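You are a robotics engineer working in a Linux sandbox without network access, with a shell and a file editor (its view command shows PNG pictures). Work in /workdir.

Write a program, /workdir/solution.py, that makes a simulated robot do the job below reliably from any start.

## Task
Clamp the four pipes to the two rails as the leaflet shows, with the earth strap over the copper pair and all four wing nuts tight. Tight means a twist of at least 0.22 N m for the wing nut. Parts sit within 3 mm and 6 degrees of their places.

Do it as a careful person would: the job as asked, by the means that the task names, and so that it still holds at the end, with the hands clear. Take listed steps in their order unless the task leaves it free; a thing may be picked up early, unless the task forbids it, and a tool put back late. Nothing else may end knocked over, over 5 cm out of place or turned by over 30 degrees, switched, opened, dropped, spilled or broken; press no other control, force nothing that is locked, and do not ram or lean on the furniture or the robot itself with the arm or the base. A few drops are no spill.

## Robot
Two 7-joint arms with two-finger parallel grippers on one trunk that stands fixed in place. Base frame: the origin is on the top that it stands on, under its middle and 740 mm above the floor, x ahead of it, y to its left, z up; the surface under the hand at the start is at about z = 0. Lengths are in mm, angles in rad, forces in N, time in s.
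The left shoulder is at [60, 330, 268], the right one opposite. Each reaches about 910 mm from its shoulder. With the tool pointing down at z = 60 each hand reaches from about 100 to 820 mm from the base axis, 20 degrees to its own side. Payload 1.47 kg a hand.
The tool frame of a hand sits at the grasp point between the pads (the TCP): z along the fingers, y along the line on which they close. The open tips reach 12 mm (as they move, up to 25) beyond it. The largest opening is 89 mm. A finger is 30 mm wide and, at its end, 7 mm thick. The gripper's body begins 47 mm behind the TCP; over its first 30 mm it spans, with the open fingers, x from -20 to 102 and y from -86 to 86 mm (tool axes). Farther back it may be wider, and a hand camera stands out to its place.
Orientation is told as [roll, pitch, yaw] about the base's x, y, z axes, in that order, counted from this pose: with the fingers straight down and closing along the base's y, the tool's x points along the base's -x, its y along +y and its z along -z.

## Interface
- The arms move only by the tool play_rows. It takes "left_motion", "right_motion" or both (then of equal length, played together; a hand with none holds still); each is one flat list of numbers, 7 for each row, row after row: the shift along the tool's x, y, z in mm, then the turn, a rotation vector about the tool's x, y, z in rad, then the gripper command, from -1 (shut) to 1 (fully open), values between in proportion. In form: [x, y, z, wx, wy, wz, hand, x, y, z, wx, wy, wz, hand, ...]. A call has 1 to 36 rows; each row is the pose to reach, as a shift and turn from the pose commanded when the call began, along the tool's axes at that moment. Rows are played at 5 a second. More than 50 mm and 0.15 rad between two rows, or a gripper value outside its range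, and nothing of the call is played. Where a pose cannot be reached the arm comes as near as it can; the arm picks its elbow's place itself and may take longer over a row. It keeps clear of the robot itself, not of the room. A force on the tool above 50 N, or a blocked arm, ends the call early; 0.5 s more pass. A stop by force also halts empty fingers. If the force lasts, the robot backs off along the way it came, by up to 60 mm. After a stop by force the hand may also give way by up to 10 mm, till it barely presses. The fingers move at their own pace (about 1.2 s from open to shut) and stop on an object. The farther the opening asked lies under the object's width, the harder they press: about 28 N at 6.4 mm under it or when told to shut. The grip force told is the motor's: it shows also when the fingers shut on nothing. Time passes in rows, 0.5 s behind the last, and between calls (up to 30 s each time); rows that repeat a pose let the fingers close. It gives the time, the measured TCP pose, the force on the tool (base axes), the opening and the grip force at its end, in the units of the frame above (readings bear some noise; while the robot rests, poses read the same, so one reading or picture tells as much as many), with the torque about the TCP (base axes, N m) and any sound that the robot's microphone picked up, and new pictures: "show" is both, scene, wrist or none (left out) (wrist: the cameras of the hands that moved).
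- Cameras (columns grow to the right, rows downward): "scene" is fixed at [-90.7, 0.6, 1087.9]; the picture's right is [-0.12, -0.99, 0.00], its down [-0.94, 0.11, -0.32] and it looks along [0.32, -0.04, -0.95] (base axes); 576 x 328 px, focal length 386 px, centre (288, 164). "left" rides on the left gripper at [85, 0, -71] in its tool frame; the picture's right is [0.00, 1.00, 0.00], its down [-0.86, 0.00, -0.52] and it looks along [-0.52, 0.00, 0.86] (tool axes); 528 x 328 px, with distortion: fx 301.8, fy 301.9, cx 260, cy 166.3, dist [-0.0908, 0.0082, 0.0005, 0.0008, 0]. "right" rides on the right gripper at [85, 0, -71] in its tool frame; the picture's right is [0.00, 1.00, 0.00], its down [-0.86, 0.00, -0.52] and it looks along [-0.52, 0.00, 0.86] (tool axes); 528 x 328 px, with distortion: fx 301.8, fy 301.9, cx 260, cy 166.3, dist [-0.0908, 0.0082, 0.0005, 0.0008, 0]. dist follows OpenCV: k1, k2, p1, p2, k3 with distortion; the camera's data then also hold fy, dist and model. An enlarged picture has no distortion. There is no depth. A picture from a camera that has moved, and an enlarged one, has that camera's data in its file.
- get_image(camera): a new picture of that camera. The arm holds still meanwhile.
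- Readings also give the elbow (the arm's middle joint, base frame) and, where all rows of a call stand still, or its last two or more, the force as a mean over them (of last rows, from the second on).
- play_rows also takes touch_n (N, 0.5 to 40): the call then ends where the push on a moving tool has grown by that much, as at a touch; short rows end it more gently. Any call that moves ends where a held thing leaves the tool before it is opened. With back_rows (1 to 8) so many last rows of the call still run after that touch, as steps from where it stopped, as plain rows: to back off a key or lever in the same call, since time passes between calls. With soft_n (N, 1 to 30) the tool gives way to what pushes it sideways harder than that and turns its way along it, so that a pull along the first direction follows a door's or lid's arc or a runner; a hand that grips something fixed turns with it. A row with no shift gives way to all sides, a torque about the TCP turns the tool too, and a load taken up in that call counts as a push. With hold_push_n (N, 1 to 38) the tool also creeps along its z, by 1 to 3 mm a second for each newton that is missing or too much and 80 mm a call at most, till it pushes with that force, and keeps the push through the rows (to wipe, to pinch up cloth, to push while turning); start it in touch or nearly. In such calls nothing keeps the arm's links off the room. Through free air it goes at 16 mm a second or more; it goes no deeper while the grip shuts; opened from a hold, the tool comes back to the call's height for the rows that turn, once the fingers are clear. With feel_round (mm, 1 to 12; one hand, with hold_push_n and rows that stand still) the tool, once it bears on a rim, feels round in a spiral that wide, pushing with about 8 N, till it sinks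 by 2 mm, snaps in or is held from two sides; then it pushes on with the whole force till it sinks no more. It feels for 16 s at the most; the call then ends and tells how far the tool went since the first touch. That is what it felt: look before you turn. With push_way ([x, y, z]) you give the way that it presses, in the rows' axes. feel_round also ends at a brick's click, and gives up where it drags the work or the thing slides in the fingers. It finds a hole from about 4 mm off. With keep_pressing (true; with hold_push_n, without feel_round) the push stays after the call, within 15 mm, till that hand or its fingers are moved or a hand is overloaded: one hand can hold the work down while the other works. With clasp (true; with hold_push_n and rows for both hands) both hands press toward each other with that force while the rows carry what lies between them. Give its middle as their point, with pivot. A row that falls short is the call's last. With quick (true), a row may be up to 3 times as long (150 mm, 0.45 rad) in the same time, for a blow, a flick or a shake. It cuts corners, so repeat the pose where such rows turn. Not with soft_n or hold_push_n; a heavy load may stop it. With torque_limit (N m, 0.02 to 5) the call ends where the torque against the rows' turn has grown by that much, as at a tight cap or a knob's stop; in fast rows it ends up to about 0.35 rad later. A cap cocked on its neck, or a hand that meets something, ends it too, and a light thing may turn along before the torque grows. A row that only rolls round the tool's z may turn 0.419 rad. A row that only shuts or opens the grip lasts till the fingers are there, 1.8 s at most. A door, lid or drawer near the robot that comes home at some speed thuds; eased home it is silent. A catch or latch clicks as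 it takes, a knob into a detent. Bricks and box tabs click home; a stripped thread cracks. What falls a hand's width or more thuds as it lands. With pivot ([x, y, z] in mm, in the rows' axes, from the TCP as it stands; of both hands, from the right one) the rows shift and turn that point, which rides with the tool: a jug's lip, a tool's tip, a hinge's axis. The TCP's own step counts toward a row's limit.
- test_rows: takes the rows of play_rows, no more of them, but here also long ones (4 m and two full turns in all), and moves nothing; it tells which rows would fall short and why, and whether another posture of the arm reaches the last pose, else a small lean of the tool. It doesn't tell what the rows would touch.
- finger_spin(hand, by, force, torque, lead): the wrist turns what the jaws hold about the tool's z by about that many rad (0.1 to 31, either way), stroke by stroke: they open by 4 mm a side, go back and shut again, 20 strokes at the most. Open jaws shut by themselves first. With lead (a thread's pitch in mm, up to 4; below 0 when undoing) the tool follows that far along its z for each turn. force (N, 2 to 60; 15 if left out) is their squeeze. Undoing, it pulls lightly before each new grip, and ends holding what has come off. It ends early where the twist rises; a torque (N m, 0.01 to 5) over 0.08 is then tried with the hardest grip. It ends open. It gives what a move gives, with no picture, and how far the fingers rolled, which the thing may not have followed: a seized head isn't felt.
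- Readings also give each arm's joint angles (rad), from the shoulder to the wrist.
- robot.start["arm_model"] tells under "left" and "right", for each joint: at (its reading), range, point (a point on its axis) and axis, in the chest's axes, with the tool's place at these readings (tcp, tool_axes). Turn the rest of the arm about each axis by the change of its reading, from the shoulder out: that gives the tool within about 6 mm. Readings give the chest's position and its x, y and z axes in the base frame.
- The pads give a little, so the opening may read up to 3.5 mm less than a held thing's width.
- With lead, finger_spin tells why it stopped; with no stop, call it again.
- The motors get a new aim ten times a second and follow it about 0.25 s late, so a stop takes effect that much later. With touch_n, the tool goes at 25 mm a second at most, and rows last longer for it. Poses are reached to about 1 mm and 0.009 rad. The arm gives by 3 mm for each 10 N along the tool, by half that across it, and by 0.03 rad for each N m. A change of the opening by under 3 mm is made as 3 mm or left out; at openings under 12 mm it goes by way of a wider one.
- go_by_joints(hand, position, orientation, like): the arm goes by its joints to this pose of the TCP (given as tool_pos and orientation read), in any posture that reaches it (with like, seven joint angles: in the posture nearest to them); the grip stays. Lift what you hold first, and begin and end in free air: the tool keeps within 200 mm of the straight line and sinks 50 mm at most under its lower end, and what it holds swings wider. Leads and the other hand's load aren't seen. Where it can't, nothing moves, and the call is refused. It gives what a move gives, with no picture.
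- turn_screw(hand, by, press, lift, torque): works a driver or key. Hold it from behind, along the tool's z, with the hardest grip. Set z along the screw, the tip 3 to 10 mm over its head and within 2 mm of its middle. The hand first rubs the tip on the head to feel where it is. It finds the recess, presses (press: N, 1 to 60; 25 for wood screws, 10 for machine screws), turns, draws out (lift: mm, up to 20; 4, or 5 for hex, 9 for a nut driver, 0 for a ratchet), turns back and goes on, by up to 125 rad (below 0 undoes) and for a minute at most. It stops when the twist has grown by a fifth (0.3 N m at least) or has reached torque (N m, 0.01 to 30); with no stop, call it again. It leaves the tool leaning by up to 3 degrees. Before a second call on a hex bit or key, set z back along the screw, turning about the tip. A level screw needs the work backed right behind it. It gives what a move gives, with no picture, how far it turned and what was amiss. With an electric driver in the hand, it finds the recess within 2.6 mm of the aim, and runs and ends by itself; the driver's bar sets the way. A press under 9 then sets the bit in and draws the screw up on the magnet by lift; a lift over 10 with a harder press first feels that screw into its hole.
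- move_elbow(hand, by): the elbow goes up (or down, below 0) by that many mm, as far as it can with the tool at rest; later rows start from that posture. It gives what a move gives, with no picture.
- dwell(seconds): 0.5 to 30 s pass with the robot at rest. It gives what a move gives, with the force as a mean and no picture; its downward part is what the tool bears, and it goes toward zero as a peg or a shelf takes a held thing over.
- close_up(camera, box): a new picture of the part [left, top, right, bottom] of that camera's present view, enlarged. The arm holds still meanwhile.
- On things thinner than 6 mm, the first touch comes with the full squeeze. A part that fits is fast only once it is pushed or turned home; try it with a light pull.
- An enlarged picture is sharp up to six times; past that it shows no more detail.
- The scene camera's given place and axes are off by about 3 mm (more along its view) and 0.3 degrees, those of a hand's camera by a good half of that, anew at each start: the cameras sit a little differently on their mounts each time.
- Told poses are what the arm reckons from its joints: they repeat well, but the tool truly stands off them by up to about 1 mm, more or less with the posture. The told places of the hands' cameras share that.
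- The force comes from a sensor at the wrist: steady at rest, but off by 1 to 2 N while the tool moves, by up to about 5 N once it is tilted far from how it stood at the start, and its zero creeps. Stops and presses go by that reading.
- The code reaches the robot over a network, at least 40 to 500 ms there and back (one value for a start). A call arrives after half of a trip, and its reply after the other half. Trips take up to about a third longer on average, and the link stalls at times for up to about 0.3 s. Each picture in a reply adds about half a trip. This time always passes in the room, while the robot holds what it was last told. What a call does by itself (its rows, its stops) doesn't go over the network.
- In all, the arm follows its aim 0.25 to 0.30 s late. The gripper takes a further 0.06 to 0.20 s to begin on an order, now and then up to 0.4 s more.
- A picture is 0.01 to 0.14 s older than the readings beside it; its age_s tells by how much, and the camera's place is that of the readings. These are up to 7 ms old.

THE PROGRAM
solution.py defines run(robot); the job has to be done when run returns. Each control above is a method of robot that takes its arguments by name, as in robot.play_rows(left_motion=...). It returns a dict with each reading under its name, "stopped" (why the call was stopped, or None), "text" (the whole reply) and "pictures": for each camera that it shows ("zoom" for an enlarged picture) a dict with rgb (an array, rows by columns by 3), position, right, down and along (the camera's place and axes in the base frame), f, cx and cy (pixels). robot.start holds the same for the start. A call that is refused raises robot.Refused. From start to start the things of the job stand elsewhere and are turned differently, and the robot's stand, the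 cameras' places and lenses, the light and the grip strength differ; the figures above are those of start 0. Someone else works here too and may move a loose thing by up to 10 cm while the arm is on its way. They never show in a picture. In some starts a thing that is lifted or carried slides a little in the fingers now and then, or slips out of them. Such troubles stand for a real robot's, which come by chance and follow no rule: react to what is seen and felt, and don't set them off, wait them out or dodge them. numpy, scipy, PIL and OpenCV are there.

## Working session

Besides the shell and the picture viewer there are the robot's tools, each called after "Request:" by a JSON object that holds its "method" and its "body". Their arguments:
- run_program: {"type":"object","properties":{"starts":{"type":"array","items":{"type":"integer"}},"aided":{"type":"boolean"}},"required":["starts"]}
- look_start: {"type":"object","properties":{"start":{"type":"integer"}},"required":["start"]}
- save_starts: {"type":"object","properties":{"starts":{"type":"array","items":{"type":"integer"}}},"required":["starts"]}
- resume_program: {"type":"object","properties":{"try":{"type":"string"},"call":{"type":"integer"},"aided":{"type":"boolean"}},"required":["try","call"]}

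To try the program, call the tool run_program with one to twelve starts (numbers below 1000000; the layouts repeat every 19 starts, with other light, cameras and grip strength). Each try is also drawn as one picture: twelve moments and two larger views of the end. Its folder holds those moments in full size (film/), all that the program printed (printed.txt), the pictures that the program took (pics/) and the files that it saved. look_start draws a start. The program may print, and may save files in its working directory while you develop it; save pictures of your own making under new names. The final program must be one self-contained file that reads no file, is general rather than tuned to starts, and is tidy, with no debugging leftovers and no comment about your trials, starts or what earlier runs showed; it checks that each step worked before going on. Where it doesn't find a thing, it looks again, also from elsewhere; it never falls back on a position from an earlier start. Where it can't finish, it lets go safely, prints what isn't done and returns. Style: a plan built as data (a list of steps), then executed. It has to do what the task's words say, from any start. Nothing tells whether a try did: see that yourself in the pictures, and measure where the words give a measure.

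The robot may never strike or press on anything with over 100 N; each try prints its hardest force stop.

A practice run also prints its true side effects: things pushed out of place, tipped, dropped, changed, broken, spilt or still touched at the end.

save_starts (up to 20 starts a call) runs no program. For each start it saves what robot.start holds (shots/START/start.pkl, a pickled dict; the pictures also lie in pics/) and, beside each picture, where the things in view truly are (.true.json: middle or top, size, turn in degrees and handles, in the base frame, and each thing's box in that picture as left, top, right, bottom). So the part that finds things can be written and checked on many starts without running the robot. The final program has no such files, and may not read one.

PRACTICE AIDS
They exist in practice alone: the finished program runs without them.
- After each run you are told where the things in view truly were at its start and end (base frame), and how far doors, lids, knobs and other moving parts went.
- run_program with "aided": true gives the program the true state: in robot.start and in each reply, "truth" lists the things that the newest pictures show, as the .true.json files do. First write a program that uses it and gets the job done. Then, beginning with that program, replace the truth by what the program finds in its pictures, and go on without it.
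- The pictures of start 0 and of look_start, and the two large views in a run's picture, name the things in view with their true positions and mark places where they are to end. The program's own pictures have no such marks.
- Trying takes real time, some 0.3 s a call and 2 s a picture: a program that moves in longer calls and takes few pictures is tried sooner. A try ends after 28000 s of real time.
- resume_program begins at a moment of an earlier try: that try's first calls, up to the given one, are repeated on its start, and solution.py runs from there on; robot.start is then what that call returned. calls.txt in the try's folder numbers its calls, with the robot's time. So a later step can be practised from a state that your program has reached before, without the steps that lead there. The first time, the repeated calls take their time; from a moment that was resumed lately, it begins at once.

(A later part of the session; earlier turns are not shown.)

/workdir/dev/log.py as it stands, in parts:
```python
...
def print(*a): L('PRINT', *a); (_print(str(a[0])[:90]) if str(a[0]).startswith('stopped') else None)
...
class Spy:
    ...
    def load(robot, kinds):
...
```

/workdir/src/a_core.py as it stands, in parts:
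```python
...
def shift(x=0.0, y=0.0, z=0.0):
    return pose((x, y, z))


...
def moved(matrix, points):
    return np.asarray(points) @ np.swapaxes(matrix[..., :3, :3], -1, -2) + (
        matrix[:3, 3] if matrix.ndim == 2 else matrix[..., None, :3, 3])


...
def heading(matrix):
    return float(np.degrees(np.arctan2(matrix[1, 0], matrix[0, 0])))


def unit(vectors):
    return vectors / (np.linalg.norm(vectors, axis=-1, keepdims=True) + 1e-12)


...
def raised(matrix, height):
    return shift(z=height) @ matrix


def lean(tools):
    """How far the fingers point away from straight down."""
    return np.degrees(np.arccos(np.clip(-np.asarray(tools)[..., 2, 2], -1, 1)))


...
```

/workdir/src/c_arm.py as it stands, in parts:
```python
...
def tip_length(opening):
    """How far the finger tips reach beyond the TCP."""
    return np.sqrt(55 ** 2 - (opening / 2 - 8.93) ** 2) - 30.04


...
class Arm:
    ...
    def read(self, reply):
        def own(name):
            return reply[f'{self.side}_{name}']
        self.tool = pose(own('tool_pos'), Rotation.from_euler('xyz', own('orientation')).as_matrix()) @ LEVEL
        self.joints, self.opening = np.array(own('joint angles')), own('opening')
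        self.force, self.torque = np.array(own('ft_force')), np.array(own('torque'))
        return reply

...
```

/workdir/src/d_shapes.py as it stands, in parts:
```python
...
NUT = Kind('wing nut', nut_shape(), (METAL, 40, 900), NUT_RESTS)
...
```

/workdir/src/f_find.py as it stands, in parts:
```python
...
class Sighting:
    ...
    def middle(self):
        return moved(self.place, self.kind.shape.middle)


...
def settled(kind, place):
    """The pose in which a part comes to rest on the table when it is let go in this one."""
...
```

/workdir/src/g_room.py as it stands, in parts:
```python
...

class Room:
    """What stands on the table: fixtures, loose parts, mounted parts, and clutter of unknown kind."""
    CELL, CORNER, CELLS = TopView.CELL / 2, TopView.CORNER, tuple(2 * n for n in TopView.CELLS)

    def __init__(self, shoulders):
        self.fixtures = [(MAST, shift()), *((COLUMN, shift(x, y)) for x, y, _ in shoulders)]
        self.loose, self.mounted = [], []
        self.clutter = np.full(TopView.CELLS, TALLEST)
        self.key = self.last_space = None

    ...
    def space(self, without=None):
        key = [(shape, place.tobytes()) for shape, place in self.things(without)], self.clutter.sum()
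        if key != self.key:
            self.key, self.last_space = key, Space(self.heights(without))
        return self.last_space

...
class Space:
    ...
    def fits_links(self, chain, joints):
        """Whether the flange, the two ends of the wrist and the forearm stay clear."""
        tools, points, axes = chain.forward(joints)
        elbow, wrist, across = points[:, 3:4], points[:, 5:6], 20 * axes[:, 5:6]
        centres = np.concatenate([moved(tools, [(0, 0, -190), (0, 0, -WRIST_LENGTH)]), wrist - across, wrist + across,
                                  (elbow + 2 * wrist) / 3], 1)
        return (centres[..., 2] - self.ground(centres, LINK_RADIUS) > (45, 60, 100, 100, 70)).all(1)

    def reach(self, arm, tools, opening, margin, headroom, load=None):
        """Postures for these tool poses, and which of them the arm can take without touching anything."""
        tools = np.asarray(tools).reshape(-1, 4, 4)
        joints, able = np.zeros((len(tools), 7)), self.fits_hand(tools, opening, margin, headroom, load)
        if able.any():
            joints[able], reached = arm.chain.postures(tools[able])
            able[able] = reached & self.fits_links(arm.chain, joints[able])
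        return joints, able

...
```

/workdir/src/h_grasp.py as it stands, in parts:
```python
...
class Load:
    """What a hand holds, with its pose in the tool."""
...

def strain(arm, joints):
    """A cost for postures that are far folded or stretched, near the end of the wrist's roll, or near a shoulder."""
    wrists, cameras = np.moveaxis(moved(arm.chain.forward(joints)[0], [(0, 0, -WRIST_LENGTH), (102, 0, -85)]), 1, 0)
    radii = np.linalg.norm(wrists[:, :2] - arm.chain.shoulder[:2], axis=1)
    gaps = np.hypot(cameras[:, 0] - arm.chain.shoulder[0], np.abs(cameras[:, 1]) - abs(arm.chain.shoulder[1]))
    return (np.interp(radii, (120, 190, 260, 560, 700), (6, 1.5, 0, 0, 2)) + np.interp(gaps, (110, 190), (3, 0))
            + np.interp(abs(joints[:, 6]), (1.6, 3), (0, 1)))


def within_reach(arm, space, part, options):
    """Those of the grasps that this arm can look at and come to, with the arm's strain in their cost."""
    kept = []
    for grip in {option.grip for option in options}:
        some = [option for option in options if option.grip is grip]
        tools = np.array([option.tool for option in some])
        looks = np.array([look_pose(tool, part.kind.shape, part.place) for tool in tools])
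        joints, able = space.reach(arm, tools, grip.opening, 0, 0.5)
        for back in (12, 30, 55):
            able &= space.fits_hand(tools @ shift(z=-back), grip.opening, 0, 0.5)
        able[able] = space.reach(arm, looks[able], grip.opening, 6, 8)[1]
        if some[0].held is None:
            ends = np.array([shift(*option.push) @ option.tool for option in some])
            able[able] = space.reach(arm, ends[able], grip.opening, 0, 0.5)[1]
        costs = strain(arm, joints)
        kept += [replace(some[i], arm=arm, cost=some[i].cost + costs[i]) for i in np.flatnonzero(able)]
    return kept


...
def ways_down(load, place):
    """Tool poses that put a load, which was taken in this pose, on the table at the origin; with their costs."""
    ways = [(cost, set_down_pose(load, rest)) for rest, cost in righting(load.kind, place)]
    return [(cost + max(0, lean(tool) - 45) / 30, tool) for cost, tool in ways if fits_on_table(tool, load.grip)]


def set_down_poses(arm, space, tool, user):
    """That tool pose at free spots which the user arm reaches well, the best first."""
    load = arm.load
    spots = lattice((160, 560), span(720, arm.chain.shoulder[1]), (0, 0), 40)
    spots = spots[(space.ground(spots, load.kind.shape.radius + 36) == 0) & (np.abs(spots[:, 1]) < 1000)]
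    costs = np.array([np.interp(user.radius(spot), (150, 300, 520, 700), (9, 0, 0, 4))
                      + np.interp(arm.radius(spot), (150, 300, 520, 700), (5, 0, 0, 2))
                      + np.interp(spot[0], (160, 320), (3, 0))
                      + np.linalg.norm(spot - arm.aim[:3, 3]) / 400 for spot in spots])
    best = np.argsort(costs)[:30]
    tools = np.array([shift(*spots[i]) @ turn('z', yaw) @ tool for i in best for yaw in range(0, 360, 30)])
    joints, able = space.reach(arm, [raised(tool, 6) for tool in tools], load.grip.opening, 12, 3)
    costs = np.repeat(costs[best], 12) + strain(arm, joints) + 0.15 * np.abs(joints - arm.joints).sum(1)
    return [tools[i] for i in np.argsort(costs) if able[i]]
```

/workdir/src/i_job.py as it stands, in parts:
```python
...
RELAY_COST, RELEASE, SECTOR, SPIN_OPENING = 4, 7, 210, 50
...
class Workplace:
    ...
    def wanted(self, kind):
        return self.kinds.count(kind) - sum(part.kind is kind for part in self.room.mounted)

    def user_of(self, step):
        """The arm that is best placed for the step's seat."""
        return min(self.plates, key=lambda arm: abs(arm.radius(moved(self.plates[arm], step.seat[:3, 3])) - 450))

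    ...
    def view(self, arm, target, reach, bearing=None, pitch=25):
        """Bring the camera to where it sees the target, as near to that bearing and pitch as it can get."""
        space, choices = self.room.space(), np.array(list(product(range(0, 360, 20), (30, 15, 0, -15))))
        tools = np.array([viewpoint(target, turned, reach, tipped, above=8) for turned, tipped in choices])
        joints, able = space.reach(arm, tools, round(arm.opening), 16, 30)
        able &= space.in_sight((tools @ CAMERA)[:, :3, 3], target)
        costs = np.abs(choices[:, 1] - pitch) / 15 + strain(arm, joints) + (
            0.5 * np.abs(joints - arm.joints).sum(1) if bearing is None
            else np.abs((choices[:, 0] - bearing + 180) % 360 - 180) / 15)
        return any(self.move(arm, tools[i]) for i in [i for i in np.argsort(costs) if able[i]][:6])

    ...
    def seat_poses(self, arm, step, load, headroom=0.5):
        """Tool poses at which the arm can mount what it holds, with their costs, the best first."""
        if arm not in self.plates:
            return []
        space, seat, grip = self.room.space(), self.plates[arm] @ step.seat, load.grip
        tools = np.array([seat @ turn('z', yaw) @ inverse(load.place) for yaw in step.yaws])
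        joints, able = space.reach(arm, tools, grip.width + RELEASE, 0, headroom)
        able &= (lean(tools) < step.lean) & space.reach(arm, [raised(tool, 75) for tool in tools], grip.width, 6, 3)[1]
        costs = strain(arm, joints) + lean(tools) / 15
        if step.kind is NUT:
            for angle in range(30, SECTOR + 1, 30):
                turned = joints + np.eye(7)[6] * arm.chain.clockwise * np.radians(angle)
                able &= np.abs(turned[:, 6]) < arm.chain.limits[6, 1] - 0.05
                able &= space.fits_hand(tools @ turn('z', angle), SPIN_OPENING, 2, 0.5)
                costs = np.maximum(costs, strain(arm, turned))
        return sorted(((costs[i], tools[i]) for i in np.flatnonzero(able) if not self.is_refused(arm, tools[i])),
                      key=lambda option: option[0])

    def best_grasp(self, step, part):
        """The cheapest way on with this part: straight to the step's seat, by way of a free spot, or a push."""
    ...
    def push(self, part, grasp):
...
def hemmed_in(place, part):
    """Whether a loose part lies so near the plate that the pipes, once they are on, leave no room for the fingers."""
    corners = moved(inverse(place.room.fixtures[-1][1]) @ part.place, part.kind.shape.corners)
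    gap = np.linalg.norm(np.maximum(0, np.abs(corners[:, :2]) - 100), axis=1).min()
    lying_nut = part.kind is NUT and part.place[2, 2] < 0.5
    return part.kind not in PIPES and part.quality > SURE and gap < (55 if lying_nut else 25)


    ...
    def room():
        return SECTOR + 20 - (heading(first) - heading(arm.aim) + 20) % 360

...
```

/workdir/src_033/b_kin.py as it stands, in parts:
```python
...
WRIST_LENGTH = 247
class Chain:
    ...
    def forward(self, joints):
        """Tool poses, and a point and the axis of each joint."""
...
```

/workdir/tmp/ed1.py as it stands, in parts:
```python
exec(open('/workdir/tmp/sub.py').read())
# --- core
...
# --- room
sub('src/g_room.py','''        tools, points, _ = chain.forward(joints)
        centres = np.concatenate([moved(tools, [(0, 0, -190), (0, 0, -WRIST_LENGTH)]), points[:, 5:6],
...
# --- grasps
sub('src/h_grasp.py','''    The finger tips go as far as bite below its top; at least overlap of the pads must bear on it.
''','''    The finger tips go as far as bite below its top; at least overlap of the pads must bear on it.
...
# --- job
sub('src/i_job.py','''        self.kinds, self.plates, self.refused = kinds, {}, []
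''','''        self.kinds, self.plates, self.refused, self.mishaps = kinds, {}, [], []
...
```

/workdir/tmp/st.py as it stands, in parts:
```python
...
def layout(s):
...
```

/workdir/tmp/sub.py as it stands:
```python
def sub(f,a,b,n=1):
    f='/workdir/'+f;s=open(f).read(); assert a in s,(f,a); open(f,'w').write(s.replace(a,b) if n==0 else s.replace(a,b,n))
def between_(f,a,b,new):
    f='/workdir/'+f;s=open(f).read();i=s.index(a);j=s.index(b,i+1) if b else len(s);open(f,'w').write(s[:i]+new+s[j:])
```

View /workdir/start0/pics/000_scene.png

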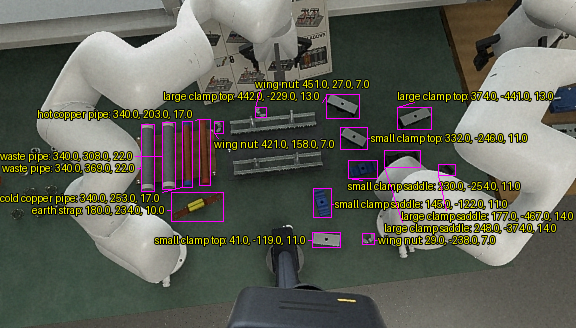

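```bash
cd /workdir && cat dev/e10.py | head -70; cat dev/e11.py | head -70; cat tmp/offsurvey.py; cat tmp/t_self4.py
```

```text
def run(robot):
    L=H(robot,'left');R=H(robot,'right')
    def view(h,y,yaw):
        Rm=down(yaw,31);p=h.aim([330,y,0],Rm,440)
        try: J(h,p,Rm)
        except robot.Refused as e: print('refused',h.side,y,yaw);return
        print(h.q)
        robot.get_image(camera=h.side)
        for b in ([0,0,288,179],[240,0,528,179],[0,149,288,328],[240,149,528,328]): robot.close_up(camera=h.side,box=b)
    for h,s in ((L,1),(R,-1)):
        if h.p[2]<330: h.go([h.p[0],h.p[1],340],say=False)
    J(L,[150,720,350],down(257))
    view(R,-800,90);view(R,-480,90);view(R,-160,-90)
    J(R,[150,-720,350],down(103))
    view(L,160,90);view(L,480,-90)

import pickle, re
def run(robot):
    place = Workplace(robot, [])
    L_, R_ = place.arms
    for arm in place.arms:
        if arm.aim[2, 3] < 350: arm.go(raised(arm.aim, 350 - arm.aim[2, 3]))
    place.room.clutter = place.room.clutter * 0 + 100
    place.park(L_); place.park(R_)
    rng = np.random.default_rng(1); out = []
    def probe(arm, tag, a, b, opening):
        t = robot.test_rows(**arm.rows([a, b], [opening] * 2))['text']
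        out.append(dict(tag=tag, a=a, b=b, opening=arm.opening, text=t, joints=arm.joints, other=[x.joints for x in place.arms]))
    def tool(az, lam, tau, psi, r, centre, opening):
        T = shift(*centre[:2]) @ turn('z', az) @ shift(r, 0, 2) @ turn('y', lam) @ turn('x', tau) @ downward((0, 0, 0), psi) @ shift(z=-tip_length(opening))
        return T
    c = R_.chain.shoulder
    for opening in (0, 48):
        place.send(R_, downward((c[0] + 230, c[1] - 230, 200), -45)); R_.set_grip(opening)
        for i in range(220):
            lam, tau, psi = rng.choice([0, 10, 20, 30, 40, 50, 60]), rng.choice([0, 0, 20, -20, 40, -40]), rng.choice(np.arange(-150, 151, 30))
            probe(R_, ('own', lam, tau, psi), tool(-45, lam, tau, psi, 320, c, opening), tool(-45, lam, tau, psi, 30, c, opening), opening)
    place.park(R_)
    for opening in (0, 48):
        place.send(L_, downward((300, -60, 200), -60)); L_.set_grip(opening)
        for i in range(150):
            az = rng.choice([90, 70, 50, 30, 10])
            lam, tau, psi = rng.choice([0, 10, 20, 30, 45]), rng.choice([0, 0, 20, -20]), (rng.choice(np.arange(-150, 151, 30)) - 60 - az + 180) % 360 - 180
            probe(L_, ('other', az, lam, tau, psi), tool(az, lam, tau, psi, 230, c, opening), tool(az, lam, tau, psi, 30, c, opening), opening)
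    pickle.dump(out, open('probe.pkl', 'wb'))
    for o in out[:3] + out[-3:]: print(o['text'][:400])
"""rebuild post-survey states from stored pictures: tmp/lay/N.pkl"""
from st import *
import os,sys
class Fake:
    def __init__(s,start): s.start=start
def rebuild(run,s):
    start=pickle.load(open(f'/workdir/shots/{s}/start.pkl','rb'))
    plan=make_plan(); place=Workplace(Fake(start),[st.kind for st in plan if st.fetch])
    ps=pics(run); f0=ps[0]['pic']['f']
    n=next(i for i,p in enumerate(ps) if abs(p['pic']['f']/f0-1)>0.1)
    pictures=[Picture(p['pic'],p['opening']) for p in ps[:n]]
    cal=[]
    for p in ps[n:]:
        if abs(p['pic']['f']/ps[n]['pic']['f']-1)>0.02 or 'tag' in p: break
        cal.append(p)
    place.sweep=lambda d: pictures
    for a in place.arms: a.aim=a.parking; a.joints=a.chain.postures(a.aim)[0][0]; a.tool=a.aim
    def calib(arm):
        pp=[Picture(p['pic'],p['opening']) for p in cal if p['side']==arm.side]
        if len(pp)<3: return
        mount,plate,borne=calibrate(pp,PLATE,place.room.fixtures[-1][1])
        plate=max((plate, plate @ turn('z', 180)),key=lambda pl: support([match_edges(p, STUDS, pl, 1) for p in pp]))
        arm.mount, place.plates[arm], place.room.fixtures[-1] = mount, plate, (PLATE, plate)
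    place.calibrate=calib
    place.survey()
    d=dict(fix=[p for _,p in place.room.fixtures[3:]],loose=[(p.kind.name,p.place,p.quality) for p in place.room.loose],clutter=place.room.clutter,plates={a.side:p for a,p in place.plates.items()})
    pickle.dump(d,open(f'/workdir/tmp/lay/{s}.pkl','wb'))
    print(s,list(d['plates']),'plate',d['fix'][-1][:2,3].round(),'; '.join(f"{p.kind.name[:1]}{p.kind.name.split()[1][:3]} {p.middle[:2].round()} {p.quality:.2f}" for p in sorted(place.room.loose,key=lambda p:(p.kind.name,-p.quality)) if p.kind is NUT or p.quality<0.7),flush=True)
os.makedirs('/workdir/tmp/lay',exist_ok=True)
for s in map(int,sys.argv[1:]): rebuild(f'038_start{s}' if s<12 else f'033_start{s}',s)
from st import *
import pickle
rows=[r for r in pickle.load(open('self.pkl','rb')) if r['ok'] and 'joint' not in r['why'] and r['ang']<0.02]
S=pickle.load(open('/workdir/shots/0/start.pkl','rb'))
ch={'own':Chain(S,'right'),'other':Chain(S,'left')}; c=ch['own'].shoulder
im=np.full((2,800,600,3),255,np.uint8)
for r in rows:
    k=int(r['tag'][0]!='own'); T=r['T']; op=int(r['op'])
    f=ch[r['tag'][0]].forward(r['q'][None])
    fl=np.r_[circle(42,0,0,-170),circle(42,0,0,-210),circle(45,0,0,-247)]
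    b=body_points(op)
    for pts,col in ((finger_points(op,op),(0,0,0)),(b[(b[:,0]<60)&(b[:,2]>-50)],(255,0,0)),(b[(b[:,0]<60)&(b[:,2]<-50)],(255,200,0)),(b[b[:,0]>60],(0,0,255)),(fl,(0,160,0))):
        P=moved(T,pts); rr=np.linalg.norm(P[:,:2]-c[:2],axis=1)
        for x,z in zip(rr,P[:,2]):
            if x<200 and z>0: im[k,int(799-z*2),int(x*3)]=col
    x=np.linalg.norm(f[1][0,5,:2]-c[:2]); cv2.circle(im[k],(int(x*3),int(799-2*f[1][0,5,2])),2,(255,0,255),-1)
for k in (0,1):
    for x in range(0,200,20): cv2.line(im[k],(x*3,0),(x*3,799),(200,200,200)); cv2.putText(im[k],str(x),(x*3,12),0,.4,(0,0,0))
    for z in range(0,400,50): cv2.putText(im[k],str(z),(0,799-z*2),0,.4,(0,0,0))
cv2.imwrite('a.png',np.hstack(im))
```

```bash
cd /workdir && cp -r src src_036 && cat tmp/sub.py && python3 - <<'E'
exec(open('/workdir/tmp/sub.py').read())
sub('src/g_room.py','''class Room:
''','''def self_gaps(chain, joints, opening):
    """How far the hand and the wrist stay from the room that the robot keeps free around its columns."""
    tools, points, _ = chain.forward(joints)
    balls = np.array([(80, 0, -89, 97), *((0, side * opening / 2, tip_length(opening) - 18, 126) for side in (1, -1)),
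                      *((0, side * (45 + 0.3 * opening), -60, 91) for side in (1, -1))])
    (x, y, z), (ahead, aside, _) = np.moveaxis(moved(tools, balls[:, :3]), -1, 0), chain.shoulder
    hand = np.linalg.norm([x - ahead, np.abs(y) - abs(aside), np.minimum(0, z - 110)], axis=0) - balls[:, 3]
    wrist = np.linalg.norm(points[:, 5, :2] - (ahead, -aside), axis=1) - 193
    return np.min([hand.min(1), wrist, 200 * (3.08 - joints[:, 3])], 0)


class Room:
''')
sub('src/g_room.py','''            able[able] = reached & self.fits_links(arm.chain, joints[able])
''','''            able[able] = (reached & self.fits_links(arm.chain, joints[able])
                          & (self_gaps(arm.chain, joints[able], opening) > -3))
''')
between_('src/h_grasp.py','def strain(','def within_reach','''def strain(arm, joints, opening):
    """A cost for postures that are far folded or stretched, near the end of the wrist's roll, or near a column."""
    wrists = moved(arm.chain.forward(joints)[0], [(0, 0, -WRIST_LENGTH)])[:, 0]
    radii = np.linalg.norm(wrists[:, :2] - arm.chain.shoulder[:2], axis=1)
    return (np.interp(radii, (120, 190, 260, 560, 700), (4, 1, 0, 0, 2)) + np.interp(abs(joints[:, 6]), (1.6, 3), (0, 1))
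            + np.interp(self_gaps(arm.chain, joints, opening), (-3, 6, 40), (3, 1, 0)))


''')
sub('src/h_grasp.py','costs = strain(arm, joints)\n','costs = strain(arm, joints, grip.opening)\n')
sub('src/h_grasp.py','''    costs = np.repeat(costs[best], 12) + strain(arm, joints) + 0.15 * np.abs(joints - arm.joints).sum(1)
''','''    costs = np.repeat(costs[best], 12) + strain(arm, joints, load.grip.opening) + np.abs(joints - arm.joints).sum(1) / 7
''')
sub('src/i_job.py','/ 15 + strain(arm, joints) + (','/ 15 + strain(arm, joints, arm.opening) + (')
sub('src/i_job.py','costs = strain(arm, joints) + lean(tools) / 15','costs = strain(arm, joints, grip.opening) + lean(tools) / 15')
sub('src/i_job.py','strain(arm, turned))','strain(arm, turned, SPIN_OPENING))')
E
grep -n "strain" src/*.py
cat > tmp/sim.py <<'E'
"""offline walk through the plan of a layout"""
from st import *
import sys,time
def ini(k): return k.name[0]+k.name.split()[-1][:3]
def handle(place,step,part,tag):
    for n in range(7):
        t=time.time(); g=place.best_grasp(step,part)
        if g is None: print('   NONE',tag,ini(part.kind),part.middle[:2].round()); return False
        kind='push' if g.held is None else 'direct' if g.direct else 'relay'
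        if g.cost>7 and not (part.kind is NUT and g.cost<11 and kind=='relay') or kind=='push' or tag: print('  ',tag,ini(part.kind),part.middle[:2].round(),kind,g.arm.side[0],'w',g.grip.width,f'b{heading(g.tool):.0f} l{lean(g.tool):.0f} c{g.cost:.1f}',np.round(g.push[:2]) if kind=='push' else '')
        if kind=='direct': return True
        if kind=='push':
            part.place=shift(*(np.array(g.push)-12*unit(np.array(g.push))))@part.place; place.pushed+=1
            if tag: return True
            continue
        g.arm.load=Load(part.kind,g.held,g.grip); g.arm.aim=raised(g.tool,60); place.room.loose.remove(part)
        ways=[tool for _,tool in ways_down(g.arm.load,g.tool@g.held)]
        tool=next((t for way in ways for t in set_down_poses(g.arm,place.room.space(),way,place.user_of(step))[:1]),None)
        g.arm.load=None; g.arm.aim=g.arm.parking
        if tool is None: print('   NO ROOM'); return False
        part.place=settled(part.kind,tool@g.held); place.room.loose.append(part)
        if tag: return True
    print('   LOOP'); return False
for s in map(int,sys.argv[1:]):
    place,plan=layout(s); print('==',s,place.room.fixtures[-1][1][:2,3].round(),[a.side for a in place.plates],flush=True)
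    for kind in set(place.kinds):
        for p in sorted((p for p in place.room.loose if p.kind is kind),key=lambda p:-p.quality)[place.wanted(kind):]: place.room.loose.remove(p)
    for step in plan:
        place.pushed=0
        if step.kind is None:
            for _ in range(12):
                o=[(place.best_grasp(step,p),p) for p in place.room.loose if hemmed_in(place,p)]
                o=[(g.cost,p) for g,p in o if g]
                if not o: break
                handle(place,step,min(o,key=lambda x:x[0])[1],'room')
        elif step.fetch:
            o=[(place.best_grasp(step,p),p) for p in place.room.loose if p.kind is step.kind]
            if not o: print('   MISSING',step.name); continue
            part=min(o,key=lambda x:x[0].cost if x[0] else 99)[1]
            handle(place,step,part,'')
            if part in place.room.loose: place.room.loose.remove(part)
            part.place=place.room.fixtures[-1][1]@step.seat; place.room.mounted.append(part)
    sys.stdout.flush()
E
cd tmp; (OMP_NUM_THREADS=1 timeout 560 python3 sim.py 0 1 2 3 4 5 6 7 8 > o1 2>&1 &  OMP_NUM_THREADS=1 timeout 560 python3 sim.py 9 10 11 13 14 15 16 17 18 > o2 2>&1; wait); cat o1 o2
```

```text
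def sub(f,a,b,n=1):
    f='/workdir/'+f;s=open(f).read(); assert a in s,(f,a); open(f,'w').write(s.replace(a,b) if n==0 else s.replace(a,b,n))
def between_(f,a,b,new):
    f='/workdir/'+f;s=open(f).read();i=s.index(a);j=s.index(b,i+1) if b else len(s);open(f,'w').write(s[:i]+new+s[j:])
src/h_grasp.py:167:def strain(arm, joints, opening):
src/h_grasp.py:176:    """Those of the grasps that this arm can look at and come to, with the arm's strain in their cost."""
src/h_grasp.py:189:        costs = strain(arm, joints, grip.opening)
src/h_grasp.py:236:    costs = np.repeat(costs[best], 12) + strain(arm, joints, load.grip.opening) + np.abs(joints - arm.joints).sum(1) / 7
src/i_job.py:48:        costs = np.abs(choices[:, 1] - pitch) / 15 + strain(arm, joints, arm.opening) + (
src/i_job.py:169:        costs = strain(arm, joints, grip.opening) + lean(tools) / 15
src/i_job.py:175:                costs = np.maximum(costs, strain(arm, turned, SPIN_OPENING))
== 0 [340.  -9.] ['left', 'right']
    lsad [ 249. -373.] direct l w 30.0 b-88 l20 c8.5 
   room wnut [420. 157.] relay l w 39 b101 l10 c12.3 
   room wnut [452.  30.] push l w 0 b3 l0 c22.8 [   8. -135.]
   room wnut [459. -93.] relay r w 39 b-57 l0 c8.5 
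    stop [  41. -117.] direct l w 76.0 b-13 l10 c7.3 
    wnut [ 81. -11.] push l w 0 b-41 l15 c15.4 [43. 49.]
    wnut [116.  29.] push l w 15 b4 l0 c13.8 [45.  3.]
    wnut [149.  31.] relay l w 39 b-146 l10 c11.9 
    wnut [  30. -236.] push r w 15 b-5 l47 c21.7 [134. -12.]
    wnut [ 152. -247.] relay l w 39 b25 l10 c11.3 
== 1 [340. 190.] ['left', 'right']
   room wnut [183. 102.] relay r w 39 b123 l0 c7.6 
    estr [145. 451.] relay l w 22 b-14 l30 c11.2 
    wnut [137. 248.] push r w 0 b-43 l15 c18.1 [-45. -47.]
    wnut [100. 209.] push r w 15 b17 l15 c16.1 [43. 13.]
    wnut [132. 219.] push r w 0 b-58 l0 c16.0 [38. 24.]
    wnut [160. 236.] push r w 15 b47 l15 c15.9 [-31. -33.]
    wnut [137. 212.] relay r w 39 b-163 l10 c14.5 
    wnut [157. 305.] push r w 15 b67 l30 c20.1 [-41. -97.]
    wnut [121. 220.] relay r w 39 b-98 l30 c15.1 
== 2 [341. 191.] ['left', 'right']
   room wnut [171. 112.] relay r w 39 b62 l0 c7.6 
   room wnut [192. 258.] relay r w 39 b96 l10 c12.5 
== 3 [340. -10.] ['left', 'right']
   room wnut [ 472. -126.] relay r w 39 b-48 l0 c7.6 
   room wnut [198. -78.] relay l w 39 b-144 l0 c7.6 
   room wnut [310. 153.] push l w 0 b89 l21 c16.5 [-115.   10.]
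== 4 [340. 190.] ['left', 'right']
   room wnut [177. 134.] relay r w 39 b-28 l0 c7.8 
   room wnut [469. 255.] relay l w 39 b68 l0 c8.1 
    wnut [188. 448.] push l w 0 b8 l30 c17.4 [-17. 124.]
    wnut [ 79. 222.] push l w 0 b-87 l45 c19.1 [65.  3.]
    wnut [132. 225.] relay r w 39 b-177 l20 c14.9 
== 5 [340.  89.] ['left', 'right']
    lsad [ 253. -380.] direct l w 30.0 b-97 l20 c7.6 
   room wnut [449.   5.] push r w 0 b175 l0 c23.8 [ 15. 174.]
   room wnut [463. 167.] push l w 0 b-170 l0 c16.8 [ 15. -84.]
   room wnut [476.  96.] relay l w 39 b-95 l0 c7.6 
    wnut [ 32. 174.] push r w 15 b-8 l30 c17.8 [ 94. -14.]
    wnut [ 84. 412.] push l w 0 b81 l45 c25.9 [143. -23.]
    wnut [216. 391.] relay l w 39 b-54 l30 c15.7 
== 6 [ 291. -261.] ['left', 'right']
   room wnut [ 155. -147.] relay l w 39 b-100 l0 c8.0 
   room estr [ 161. -257.] relay l w 22 b-88 l20 c9.2 
   room wnut [291. -98.] relay r w 39 b78 l10 c12.8 
   room wnut [ 404. -255.] push r w 0 b177 l0 c23.7 [  8. 155.]
   room wnut [ 411. -112.] push l w 15 b-78 l0 c20.8 [  9. -44.]
   room wnut [ 418. -144.] push l w 0 b177 l0 c21.4 [ -2. -45.]
   room wnut [ 416. -177.] push l w 0 b-168 l0 c21.5 [  9. -44.]
   room wnut [ 423. -210.] push r w 0 b177 l0 c21.6 [ -2. -45.]
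   room wnut [ 421. -243.] push r w 15 b87 l0 c20.8 [ 2. 45.]
   room wnut [ 423. -210.] push r w 0 b177 l0 c21.6 [ -2. -45.]
   room wnut [ 421. -243.] push r w 15 b87 l0 c20.8 [ 2. 45.]
   room wnut [ 423. -210.] push r w 0 b177 l0 c21.6 [ -2. -45.]
    stop [  66. -458.] relay r w 30.0 b-148 l45 c10.8 
    ltop [ 487. -668.] relay r w 30.0 b-118 l0 c7.6 
    ltop [ 440. -650.] relay r w 30.0 b-30 l0 c7.6 
    ltop [ 440. -650.] relay r w 30.0 b-30 l0 c7.6 
    ltop [ 440. -650.] relay r w 30.0 b-30 l0 c7.6 
    ltop [ 440. -650.] relay r w 30.0 b-30 l0 c7.6 
    ltop [ 440. -650.] relay r w 30.0 b-30 l0 c7.6 
    ltop [ 440. -650.] relay r w 30.0 b-30 l0 c7.6 
   LOOP
   LOOP
    wnut [ 421. -243.] push r w 0 b177 l0 c21.6 [ -2. -45.]
    wnut [ 420. -276.] push r w 0 b177 l0 c17.5 [  -9. -175.]
== 7 [340.  90.] ['left', 'right']
   room wnut [195. 185.] relay r w 39 b-27 l0 c7.8 
    wnut [166. 362.] relay l w 39 b36 l30 c15.7 
== 8 [ 340. -109.] ['left', 'right']
    wnut [ 88. -75.] push l w 15 b-29 l15 c14.5 [ 40. -22.]
    wnut [117. -91.] relay l w 39 b121 l10 c12.6 
    wnut [  92. -443.] relay r w 39 b-123 l45 c18.3 
    wnut [  44. -228.] push r w 15 b172 l47 c21.7 [124. -18.]
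    wnut [ 156. -245.] push l w 15 b-53 l15 c16.5 [-27.  36.]
    wnut [ 136. -218.] push l w 0 b52 l0 c16.0 [ 35. -28.]
    wnut [ 162. -239.] push l w 15 b-38 l15 c15.6 [-35.  28.]
    wnut [ 136. -218.] push l w 0 b52 l0 c16.0 [ 35. -28.]
    wnut [ 162. -239.] push l w 15 b-38 l15 c15.6 [-35.  28.]
    wnut [ 136. -218.] push l w 0 b52 l0 c16.0 [ 35. -28.]
   LOOP
== 9 [340. 191.] ['left', 'right']
   room wnut [474. 222.] relay l w 39 b99 l0 c8.3 
   room wnut [194. 236.] relay r w 39 b-86 l0 c9.3 
    wnut [128. 248.] push r w 0 b-44 l15 c19.2 [-38. -40.]
    wnut [ 98. 217.] push r w 15 b-164 l30 c17.6 [43. 12.]
    wnut [130. 226.] push r w 15 b-74 l15 c17.3 [ 12. -43.]
    wnut [139. 195.] push r w 15 b61 l0 c14.0 [22. 39.]
    wnut [155. 224.] push r w 15 b16 l0 c15.1 [-43. -12.]
    wnut [123. 215.] push r w 0 b-59 l0 c15.5 [39. 23.]
    wnut [151. 232.] push r w 15 b46 l15 c16.0 [-31. -32.]
   LOOP
== 10 [341. -60.] ['left', 'right']
    lsad [ 208. -378.] direct l w 30.0 b-131 l20 c9.1 
   room wnut [460. -89.] relay r w 39 b-14 l0 c7.6 
   room wnut [489.   9.] relay l w 39 b11 l10 c11.8 
== 11 [340. 191.] ['left', 'right']
   room wnut [463. 340.] relay l w 39 b5 l0 c7.6 
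   room wnut [476. 109.] relay l w 39 b22 l10 c11.8 
    stop [ 216. -287.] direct l w 30.0 b44 l20 c7.3 
    estr [198. 351.] relay l w 22 b86 l45 c10.7 
    wnut [171. 493.] push l w 15 b112 l21 c16.8 [-36.  88.]
== 13 [340. 190.] ['left', 'right']
    lsad [236.  39.] relay r w 30.0 b137 l30 c11.8 
   room wnut [459.  35.] relay l w 39 b51 l0 c8.3 
   room wnut [465. 317.] relay l w 39 b-130 l0 c9.7 
   room wnut [179. 303.] push l w 15 b73 l30 c17.9 [-28. -91.]
    stop [ 140. -214.] direct l w 30.0 b-54 l20 c7.6 
    wnut [154. 224.] push r w 15 b28 l15 c15.4 [-40. -21.]
    wnut [125. 209.] push r w 15 b43 l0 c15.0 [33. 30.]
    wnut [149. 231.] push r w 15 b43 l15 c15.9 [-33. -30.]
    wnut [125. 209.] push r w 15 b43 l0 c15.0 [33. 30.]
    wnut [149. 231.] push r w 15 b43 l15 c15.9 [-33. -30.]
    wnut [125. 209.] push r w 15 b43 l0 c15.0 [33. 30.]
    wnut [149. 231.] push r w 15 b43 l15 c15.9 [-33. -30.]
   LOOP
== 14 [ 340. -209.] ['left', 'right']
    ssad [ 204. -449.] direct r w 76.0 b9 l20 c8.2 
   room wnut [ 454. -159.] push r w 0 b174 l0 c18.4 [ 13. 124.]
    estr [  16. -130.] direct l w 22 b-61 l22 c10.1 
    wnut [ 113. -179.] push l w 0 b-158 l0 c13.8 [ 17. -42.]
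    wnut [ 125. -209.] push l w 15 b-38 l0 c14.9 [ 35. -28.]
    wnut [ 151. -230.] push l w 15 b-38 l15 c16.0 [-35.  28.]
    wnut [ 125. -209.] push l w 15 b-38 l0 c14.9 [ 35. -28.]
    wnut [ 151. -230.] push l w 15 b-38 l15 c16.0 [-35.  28.]
    wnut [ 125. -209.] push l w 15 b-38 l0 c14.9 [ 35. -28.]
    wnut [ 151. -230.] push l w 15 b-38 l15 c16.0 [-35.  28.]
   LOOP
== 15 [ 341. -411.] ['right']
   room wnut [ 207. -295.] push l w 15 b-48 l21 c17.5 [-70.  78.]
   room wnut [ 191. -453.] push r w 15 b-79 l30 c18.0 [  27. -142.]
    stop [ 454. -613.] direct r w 76.0 b-4 l10 c7.5 
    wnut [ 216. -583.] relay r w 39 b116 l10 c12.5 
    wnut [ 145. -226.] push l w 0 b42 l15 c15.7 [-30.  33.]
    wnut [ 123. -201.] relay l w 39 b-33 l10 c14.1 
    wnut [ 149. -383.] relay r w 39 b-82 l45 c19.8 
   NONE  wnut [ 231. -392.]
== 16 [ 341. -310.] ['left', 'right']
   LOOP
   room wnut [ 481. -376.] relay r w 39 b-139 l0 c8.1 
   room wnut [ 478. -282.] relay r w 39 b115 l0 c8.5 
   room wnut [ 193. -275.] relay l w 39 b-19 l10 c14.4 
    wnut [ 107. -446.] relay r w 39 b-81 l30 c15.1 
== 17 [ 339. -412.] ['right']
   room wnut [ 226. -516.] push r w 0 b11 l15 c17.5 [ 16. -83.]
   room wnut [ 212. -297.] push l w 15 b-72 l30 c18.0 [-38. 119.]
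    stop [ 308. -686.] direct r w 76.0 b-17 l10 c7.5 
    wnut [ 178. -189.] relay l w 39 b-177 l10 c12.4 
    wnut [ 142. -230.] relay l w 39 b85 l10 c11.5 
== 18 [ 340. -210.] ['left', 'right']
   room wnut [195. -91.] relay l w 39 b-113 l0 c7.6 
   room wnut [267. -45.] relay r w 39 b79 l0 c10.4 
    wnut [  39. -464.] push r w 0 b-125 l30 c18.4 [ 143. -101.]
    wnut [ 120. -446.] push r w 0 b-87 l30 c18.6 [175.  10.]
    wnut [ 283. -437.] relay r w 39 b138 l10 c12.9 
```

```bash
cd /workdir && for d in runs/03[4-6]_*; do echo == $d; grep -A6 "PUSH" $d/log.txt | grep -E "PUSH|found" | cut -c1-150; done | head -90
```

```text
== runs/034_start15
[231|196] PUSH wing nut left [ 204.6 -295.8    6.4] [ 202.6 -325.2   26. ] b-4 l30 by [ 3.9 54.9  0. ] cost 15.6
[272|259] PUSH wing nut left [ 203.5 -253.6    6.7] [ 218.  -277.8   26.7] b31 l15 by [-28.3  47.2   0. ] cost 13.6
[297|272] PUSH wing nut right [ 193.  -451.4    6.7] [ 195.6 -420.4   26. ] b175 l30 by [  -9.4 -114.6    0. ] cost 17.0
[316|283] found [([178.0, -211.0, 7.0], np.float64(0.61), -0.1), ([231.0, -392.0, 7.0], np.float64(0.96), -0.2), ([554.0, -575.0, 7.0], np.float64(0.3
[394|324] PUSH wing nut right [ 194.7 -455.5    6.6] [ 195.8 -424.6   26. ] b178 l30 by [  -3.7 -104.9    0. ] cost 16.5
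[411|334] PUSH wing nut right [ 194.4 -460.     6.7] [ 210.1 -431.6   28.7] b-27 l33 by [ -76.9 -111.     0. ] cost 16.8
[427|344] PUSH wing nut right [ 186.2 -463.6    6.1] [ 177.7 -441.    26. ] b-159 l30 by [  51.1 -135.7    0. ] cost 14.5
[446|355] found [([231.0, -392.0, 7.0], np.float64(0.96), -0.2), ([554.0, -575.0, 7.0], np.float64(0.34), -0.2), ([214.0, -1020.0, 7.0], np.float64(0.
== runs/035_start15
[218|183] PUSH wing nut left [ 203.8 -296.     6.7] [ 218.4 -323.7   32. ] b-64 l21 by [-42.   85.2   0. ] cost 15.2
[240|195] PUSH wing nut right [ 192.6 -450.7    6.7] [ 195.3 -417.7   30.8] b-95 l30 by [  -9.5 -114.6    0. ] cost 14.6
[255|205] PUSH wing nut right [ 190.8 -473.     6.6] [ 198.8 -441.1   30.8] b-104 l30 by [ -25.6 -101.8    0. ] cost 14.3
== runs/036_start24
[312|205] PUSH large saddle right [ 212.8 -366.3   13.4] [ 176.3 -423.    30.2] b-37 l30 by [ 98.7 132.2   0. ] cost 17.1
[328|211] found [ 294. -271.] q0.55 u0.0
[358|223] PUSH large saddle left [ 294.3 -271.2   14.8] [ 258.4 -218.2   26.4] b-56 l0 by [ 30.8 -45.6   0. ] cost 12.9
[380|233] found [ 303. -285.] q0.87 u0.0
[395|239] PUSH large saddle right [ 304.5 -284.8   14.6] [ 291.  -217.2   26.4] b101 l0 by [ 16.7 -83.4   0. ] cost 12.9
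[407|245] found [ 312. -327.] q0.79 u-0.0
[419|251] PUSH large saddle right [ 312.3 -327.5   14.4] [ 306.9 -263.5   26.4] b95 l0 by [  4.7 -54.8   0. ] cost 13.0
[430|257] found [ 314. -344.] q0.78 u-0.0
== runs/036_start32
[526|360] PUSH wing nut right [176.4 301.5   6.6] [187.1 330.6  33.4] b73 l33 by [-27.4 -91.    0. ] cost 17.2
[553|374] found [297. -73.] q0.92 u-0.2; [562.  44.] q0.71 u-0.2; [656.  34.] q0.68 u-0.2; [688.  31.] q0.68 u-0.2; [708.  28.] q0.67 u-0.2; [320. 730
[1731|1012] PUSH wing nut right [140.8 241.7   6.7] [165.8 270.5  33.4] b52 l33 by [-27.8 -35.4   0. ] cost 16.2
[1741|1018] found [562.  44.] q0.71 u-0.2; [656.  34.] q0.68 u-0.2; [688.  31.] q0.68 u-0.2; [708.  28.] q0.67 u-0.2; [646.  13.] q0.79 u-0.2; [538. 1
[1824|1095] PUSH wing nut right [126.5 212.9   6.5] [ 92.6 204.   29.3] b-171 l15 by [44.5  6.8  0. ] cost 14.7
[1851|1112] found [562.  44.] q0.71 u-0.2; [656.  34.] q0.68 u-0.2; [688.  31.] q0.68 u-0.2; [708.  28.] q0.67 u-0.2; [646.  13.] q0.79 u-0.2; [538. 1
[2004|1232] PUSH wing nut right [155.3 208.5   6.5] [180.7 231.3  29.6] b42 l15 by [-33.4 -30.1   0. ] cost 13.5
[2015|1238] found [562.  44.] q0.71 u-0.2; [538. 132.] q0.52 u-0.2; [-90. 611.] q0.56 u-0.2; [545.  54.] q0.51 u-0.4; [529. 456.] q0.71 u-0.2; [136. 1
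[2040|1276] PUSH wing nut right [135.5 184.4   6.8] [107.5 163.6  26.5] b-143 l0 by [36.1 26.8  0. ] cost 12.8
[2114|1350] PUSH wing nut right [163.1 205.1   6.7] [182.2 230.1  29.6] b-127 l15 by [-27.3 -35.8   0. ] cost 13.6
[2124|1356] found [562.  44.] q0.71 u-0.2; [538. 132.] q0.52 u-0.2; [-90. 611.] q0.56 u-0.2; [545.  54.] q0.51 u-0.4; [529. 456.] q0.71 u-0.2; [143. 1
== runs/036_start33
[296|265] PUSH wing nut right [ 454.2 -159.5    6.7] [ 456.9 -197.2   33.6] b89 l15 by [  3. 125.   0.] cost 21.5
[304|271] found [197. -38.] q0.83 u-0.2; [ 429. -165.] q0.63 u-0.2; [ 107. -180.] q0.88 u-0.2; [ 470. -383.] q0.89 u-0.2; [ 449. -152.] q0.88 u-0.2
[580|538] PUSH earth strap right [  12.2 -131.8    9.6] [ 45.3 -70.9  29.8] b-31 l21 by [-20.7 -40.    0. ] cost 27.2
[596|547] found [   8. -138.] q0.94 u1.0
[637|598] PUSH earth strap right [   7.  -138.3    9.6] [ 37.8 -76.2  29.8] b-29 l21 by [-19.1 -40.7   0. ] cost 30.3
[654|607] found [   3. -144.] q0.94 u1.0
[903|806] PUSH earth strap right [   2.6 -144.    10.5] [ -18.5 -161.1   30.9] b39 l30 by [42.8 34.6  0. ] cost 31.0
[921|815] found [  42. -111.] q0.94 u1.0
[1024|885] PUSH wing nut right [ 482.7 -351.8    6.4] [ 495.5 -323.9   26.5] b65 l0 by [-18.8 -40.9   0. ] cost 12.3
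[1032|891] found [ 429. -165.] q0.63 u-0.2; [520.  10.] q0.90 u-0.2; [ 111. -178.] q1.00 u-0.2; [288.   5.] q0.95 u-0.2; [ 467. -389.] q0.95 u-0.2
[1322|1035] PUSH wing nut right [519.3   9.6   6.8] [515.3 -28.   25.7] b-6 l0 by [ 4.9 44.7  0. ] cost 12.3
[1342|1047] found [ 429. -165.] q0.63 u-0.2; [ 111. -178.] q1.00 u-0.2; [288.   5.] q0.95 u-0.2; [528.  35.] q0.96 u-0.2
[1520|1414] PUSH wing nut left [ 109.2 -177.7    6.4] [  70.6 -172.3   29.6] b-8 l15 by [44.6 -6.2  0. ] cost 13.2
[1531|1442] found [ 429. -165.] q0.63 u-0.2; [288.   5.] q0.95 u-0.2; [ 462. -129.] q0.82 u-0.2; [ 124. -186.] q0.87 u-0.2
[1600|1629] PUSH wing nut left [ 123.7 -185.     6.4] [  86.2 -185.    29.6] b0 l15 by [45.  0.  0.] cost 13.2
[1617|1680] found [ 429. -165.] q0.63 u-0.2; [288.   5.] q0.95 u-0.2; [ 462. -129.] q0.82 u-0.2; [ 141. -190.] q0.90 u-0.2; [ -41. -326.] q0.72 u-0.2
[1709|1849] PUSH wing nut left [ 140.9 -190.     6.6] [ 148.1 -155.    26.7] b-12 l15 by [ -9.  -44.1   0. ] cost 13.3
[1718|1855] found [ 429. -165.] q0.63 u-0.2; [288.   5.] q0.95 u-0.2; [ 462. -129.] q0.82 u-0.2; [ -41. -326.] q0.72 u-0.2; [ 137. -221.] q0.92 u-0.2
[1733|1862] PUSH wing nut left [ 137.  -220.5    6.4] [ 113.6 -243.7   29.6] b45 l15 by [32.  31.7  0. ] cost 13.4
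[1752|1872] found [ 429. -165.] q0.63 u-0.2; [288.   5.] q0.95 u-0.2; [ 462. -129.] q0.82 u-0.2; [ -41. -326.] q0.72 u-0.2; [ 161. -200.] q0.91 u-0.2
[1917|2224] PUSH wing nut left [ 162.1 -199.6    6.4] [ 192.9 -219.1   29.6] b-32 l15 by [-38.   24.1   0. ] cost 13.4
[1929|2250] found [ 429. -165.] q0.63 u-0.2; [288.   5.] q0.95 u-0.2; [ 462. -129.] q0.82 u-0.2; [ -41. -326.] q0.72 u-0.2; [ 140. -179.] q0.90 u-0.2
[1950|2312] PUSH wing nut left [ 140.1 -179.4    6.5] [ 145.9 -143.1   25.7] b171 l0 by [ -7.2 -44.4   0. ] cost 12.6
[1959|2318] found [ 429. -165.] q0.63 u-0.2; [288.   5.] q0.95 u-0.2; [ 462. -129.] q0.82 u-0.2; [ -41. -326.] q0.72 u-0.2; [ 141. -209.] q0.89 u-0.2
[1989|2332] PUSH wing nut left [ 141.2 -208.2    6.5] [ 123.2 -239.2   29.6] b60 l15 by [22.6 38.9  0. ] cost 13.6
[2207|2888] PUSH wing nut left [ 147.3 -182.     6.4] [ 167.1 -153.4   26.7] b-35 l15 by [-25.6 -37.    0. ] cost 13.2
[2216|2894] found [ 429. -165.] q0.63 u-0.2; [288.   5.] q0.95 u-0.2; [ 462. -129.] q0.82 u-0.2; [ -41. -326.] q0.72 u-0.2; [ 132. -212.] q0.79 u-0.2
[2232|2901] PUSH wing nut left [ 131.3 -211.6    6.1] [ 103.4 -233.5   29.6] b38 l15 by [35.4 27.8  0. ] cost 13.2
[2293|3068] PUSH wing nut left [ 154.9 -204.9    6.6] [ 182.6 -221.    29.6] b-30 l15 by [-38.9  22.7   0. ] cost 13.1
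[2303|3083] found [ 429. -165.] q0.63 u-0.2; [288.   5.] q0.95 u-0.2; [ 462. -129.] q0.82 u-0.2; [ -41. -326.] q0.72 u-0.2; [ 128. -186.] q0.80 u-0.2
[2548|3312] PUSH wing nut right [ 462.1 -128.7    6.4] [ 465.  -168.    32.7] b180 l15 by [  0. 105.   0.] cost 16.9
[2558|3318] found [ 429. -165.] q0.63 u-0.2; [288.   5.] q0.95 u-0.2; [ -41. -326.] q0.72 u-0.2; [456. -92.] q0.97 u-0.2
== runs/036_start34
[222|181] PUSH wing nut left [ 204.8 -293.9    6.3] [ 216.8 -322.7   32.4] b-64 l21 by [-42.1  85.1   0. ] cost 15.6
[242|191] found [ 231. -388.] q0.96 u-0.2; [ 148. -379.] q0.94 u-0.2; [ 191. -449.] q0.90 u-0.2; [ 164. -334.] q0.58 u-0.2
[255|198] PUSH wing nut right [ 192.9 -449.5    6.6] [ 187.4 -419.8   30.8] b-80 l30 by [  28.2 -152.4    0. ] cost 16.2
[269|204] found [ 231. -388.] q0.96 u-0.2; [ 148. -379.] q0.94 u-0.2; [ 204. -581.] q0.80 u-0.2; [ 161. -333.] q0.63 u-0.2
[773|562] PUSH wing nut right [ 150.  -380.2    6.8] [ 121.2 -413.1   30.6] b143 l47 by [35.2 28.1  0. ] cost 35.1
[783|568] found [ 231. -388.] q0.96 u-0.2; [ 163. -334.] q0.83 u-0.2; [ 158. -366.] q0.78 u-0.2
== runs/036_start36
[241|192] PUSH wing nut right [ 211.6 -296.6    6.4] [ 224.8 -329.4   33.9] b109 l33 by [-43.7 127.7   0. ] cost 17.1
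[248|197] found [ 144. -229.] q0.94 u-0.2; [ 230. -516.] q0.93 u-0.2; [  80. -739.] q0.69 u-0.2; [ 212. -296.] q0.90 u-0.2
[269|206] PUSH wing nut left [ 211.7 -296.1    6.4] [ 221.1 -330.4   32.4] b-71 l21 by [-17.7  52.1   0. ] cost 17.1
[287|214] found [ 144. -229.] q0.94 u-0.2; [ 230. -516.] q0.93 u-0.2; [  80. -739.] q0.69 u-0.2; [ 196. -259.] q0.62 u-0.2
[319|230] PUSH wing nut left [ 195.2 -259.9    6.4] [ 205.7 -294.8   28.9] b12 l15 by [-17.8  83.1   0. ] cost 15.4
[338|238] found [ 230. -516.] q0.93 u-0.2; [  80. -739.] q0.69 u-0.2; [ 143. -230.] q0.96 u-0.2; [ 170. -204.] q0.84 u-0.2
[349|245] PUSH wing nut right [ 228.1 -513.8    6.3] [ 225.2 -481.5   31.2] b10 l15 by [ 17.1 -93.4   0. ] cost 15.5
[360|251] found [  80. -739.] q0.69 u-0.2; [ 143. -230.] q0.96 u-0.2; [ 170. -204.] q0.84 u-0.2; [ 229. -592.] q0.76 u-0.2
[1109|816] PUSH wing nut left [ 171.  -203.9    6.4] [ 196.8 -229.7   29.6] b-45 l15 by [-31.8  31.8   0. ] cost 13.2
[1124|842] found [ 143. -230.] q0.96 u-0.2; [ 150. -176.] q0.80 u-0.2
[1197|896] PUSH wing nut left [ 152.1 -175.2    6.1] [ 155.4 -138.5   25.7] b175 l0 by [ -4.  -44.8   0. ] cost 12.5
[1206|902] found [ 430. -150.] q0.91 u-0.2; [ 152. -206.] q0.91 u-0.2
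[1294|1025] PUSH wing nut left [ 151.  -206.8    6.4] [ 118.4 -209.9   29.6] b5 l15 by [44.8  4.3  0. ] cost 13.3
[1311|1033] found [ 430. -150.] q0.91 u-0.2; [ 181. -198.] q0.84 u-0.2
[1591|1269] PUSH wing nut right [ 430.4 -149.5    6.6] [ 422.6 -115.3   29.5] b109 l15 by [ 24.2 -71.    0. ] cost 14.1
```

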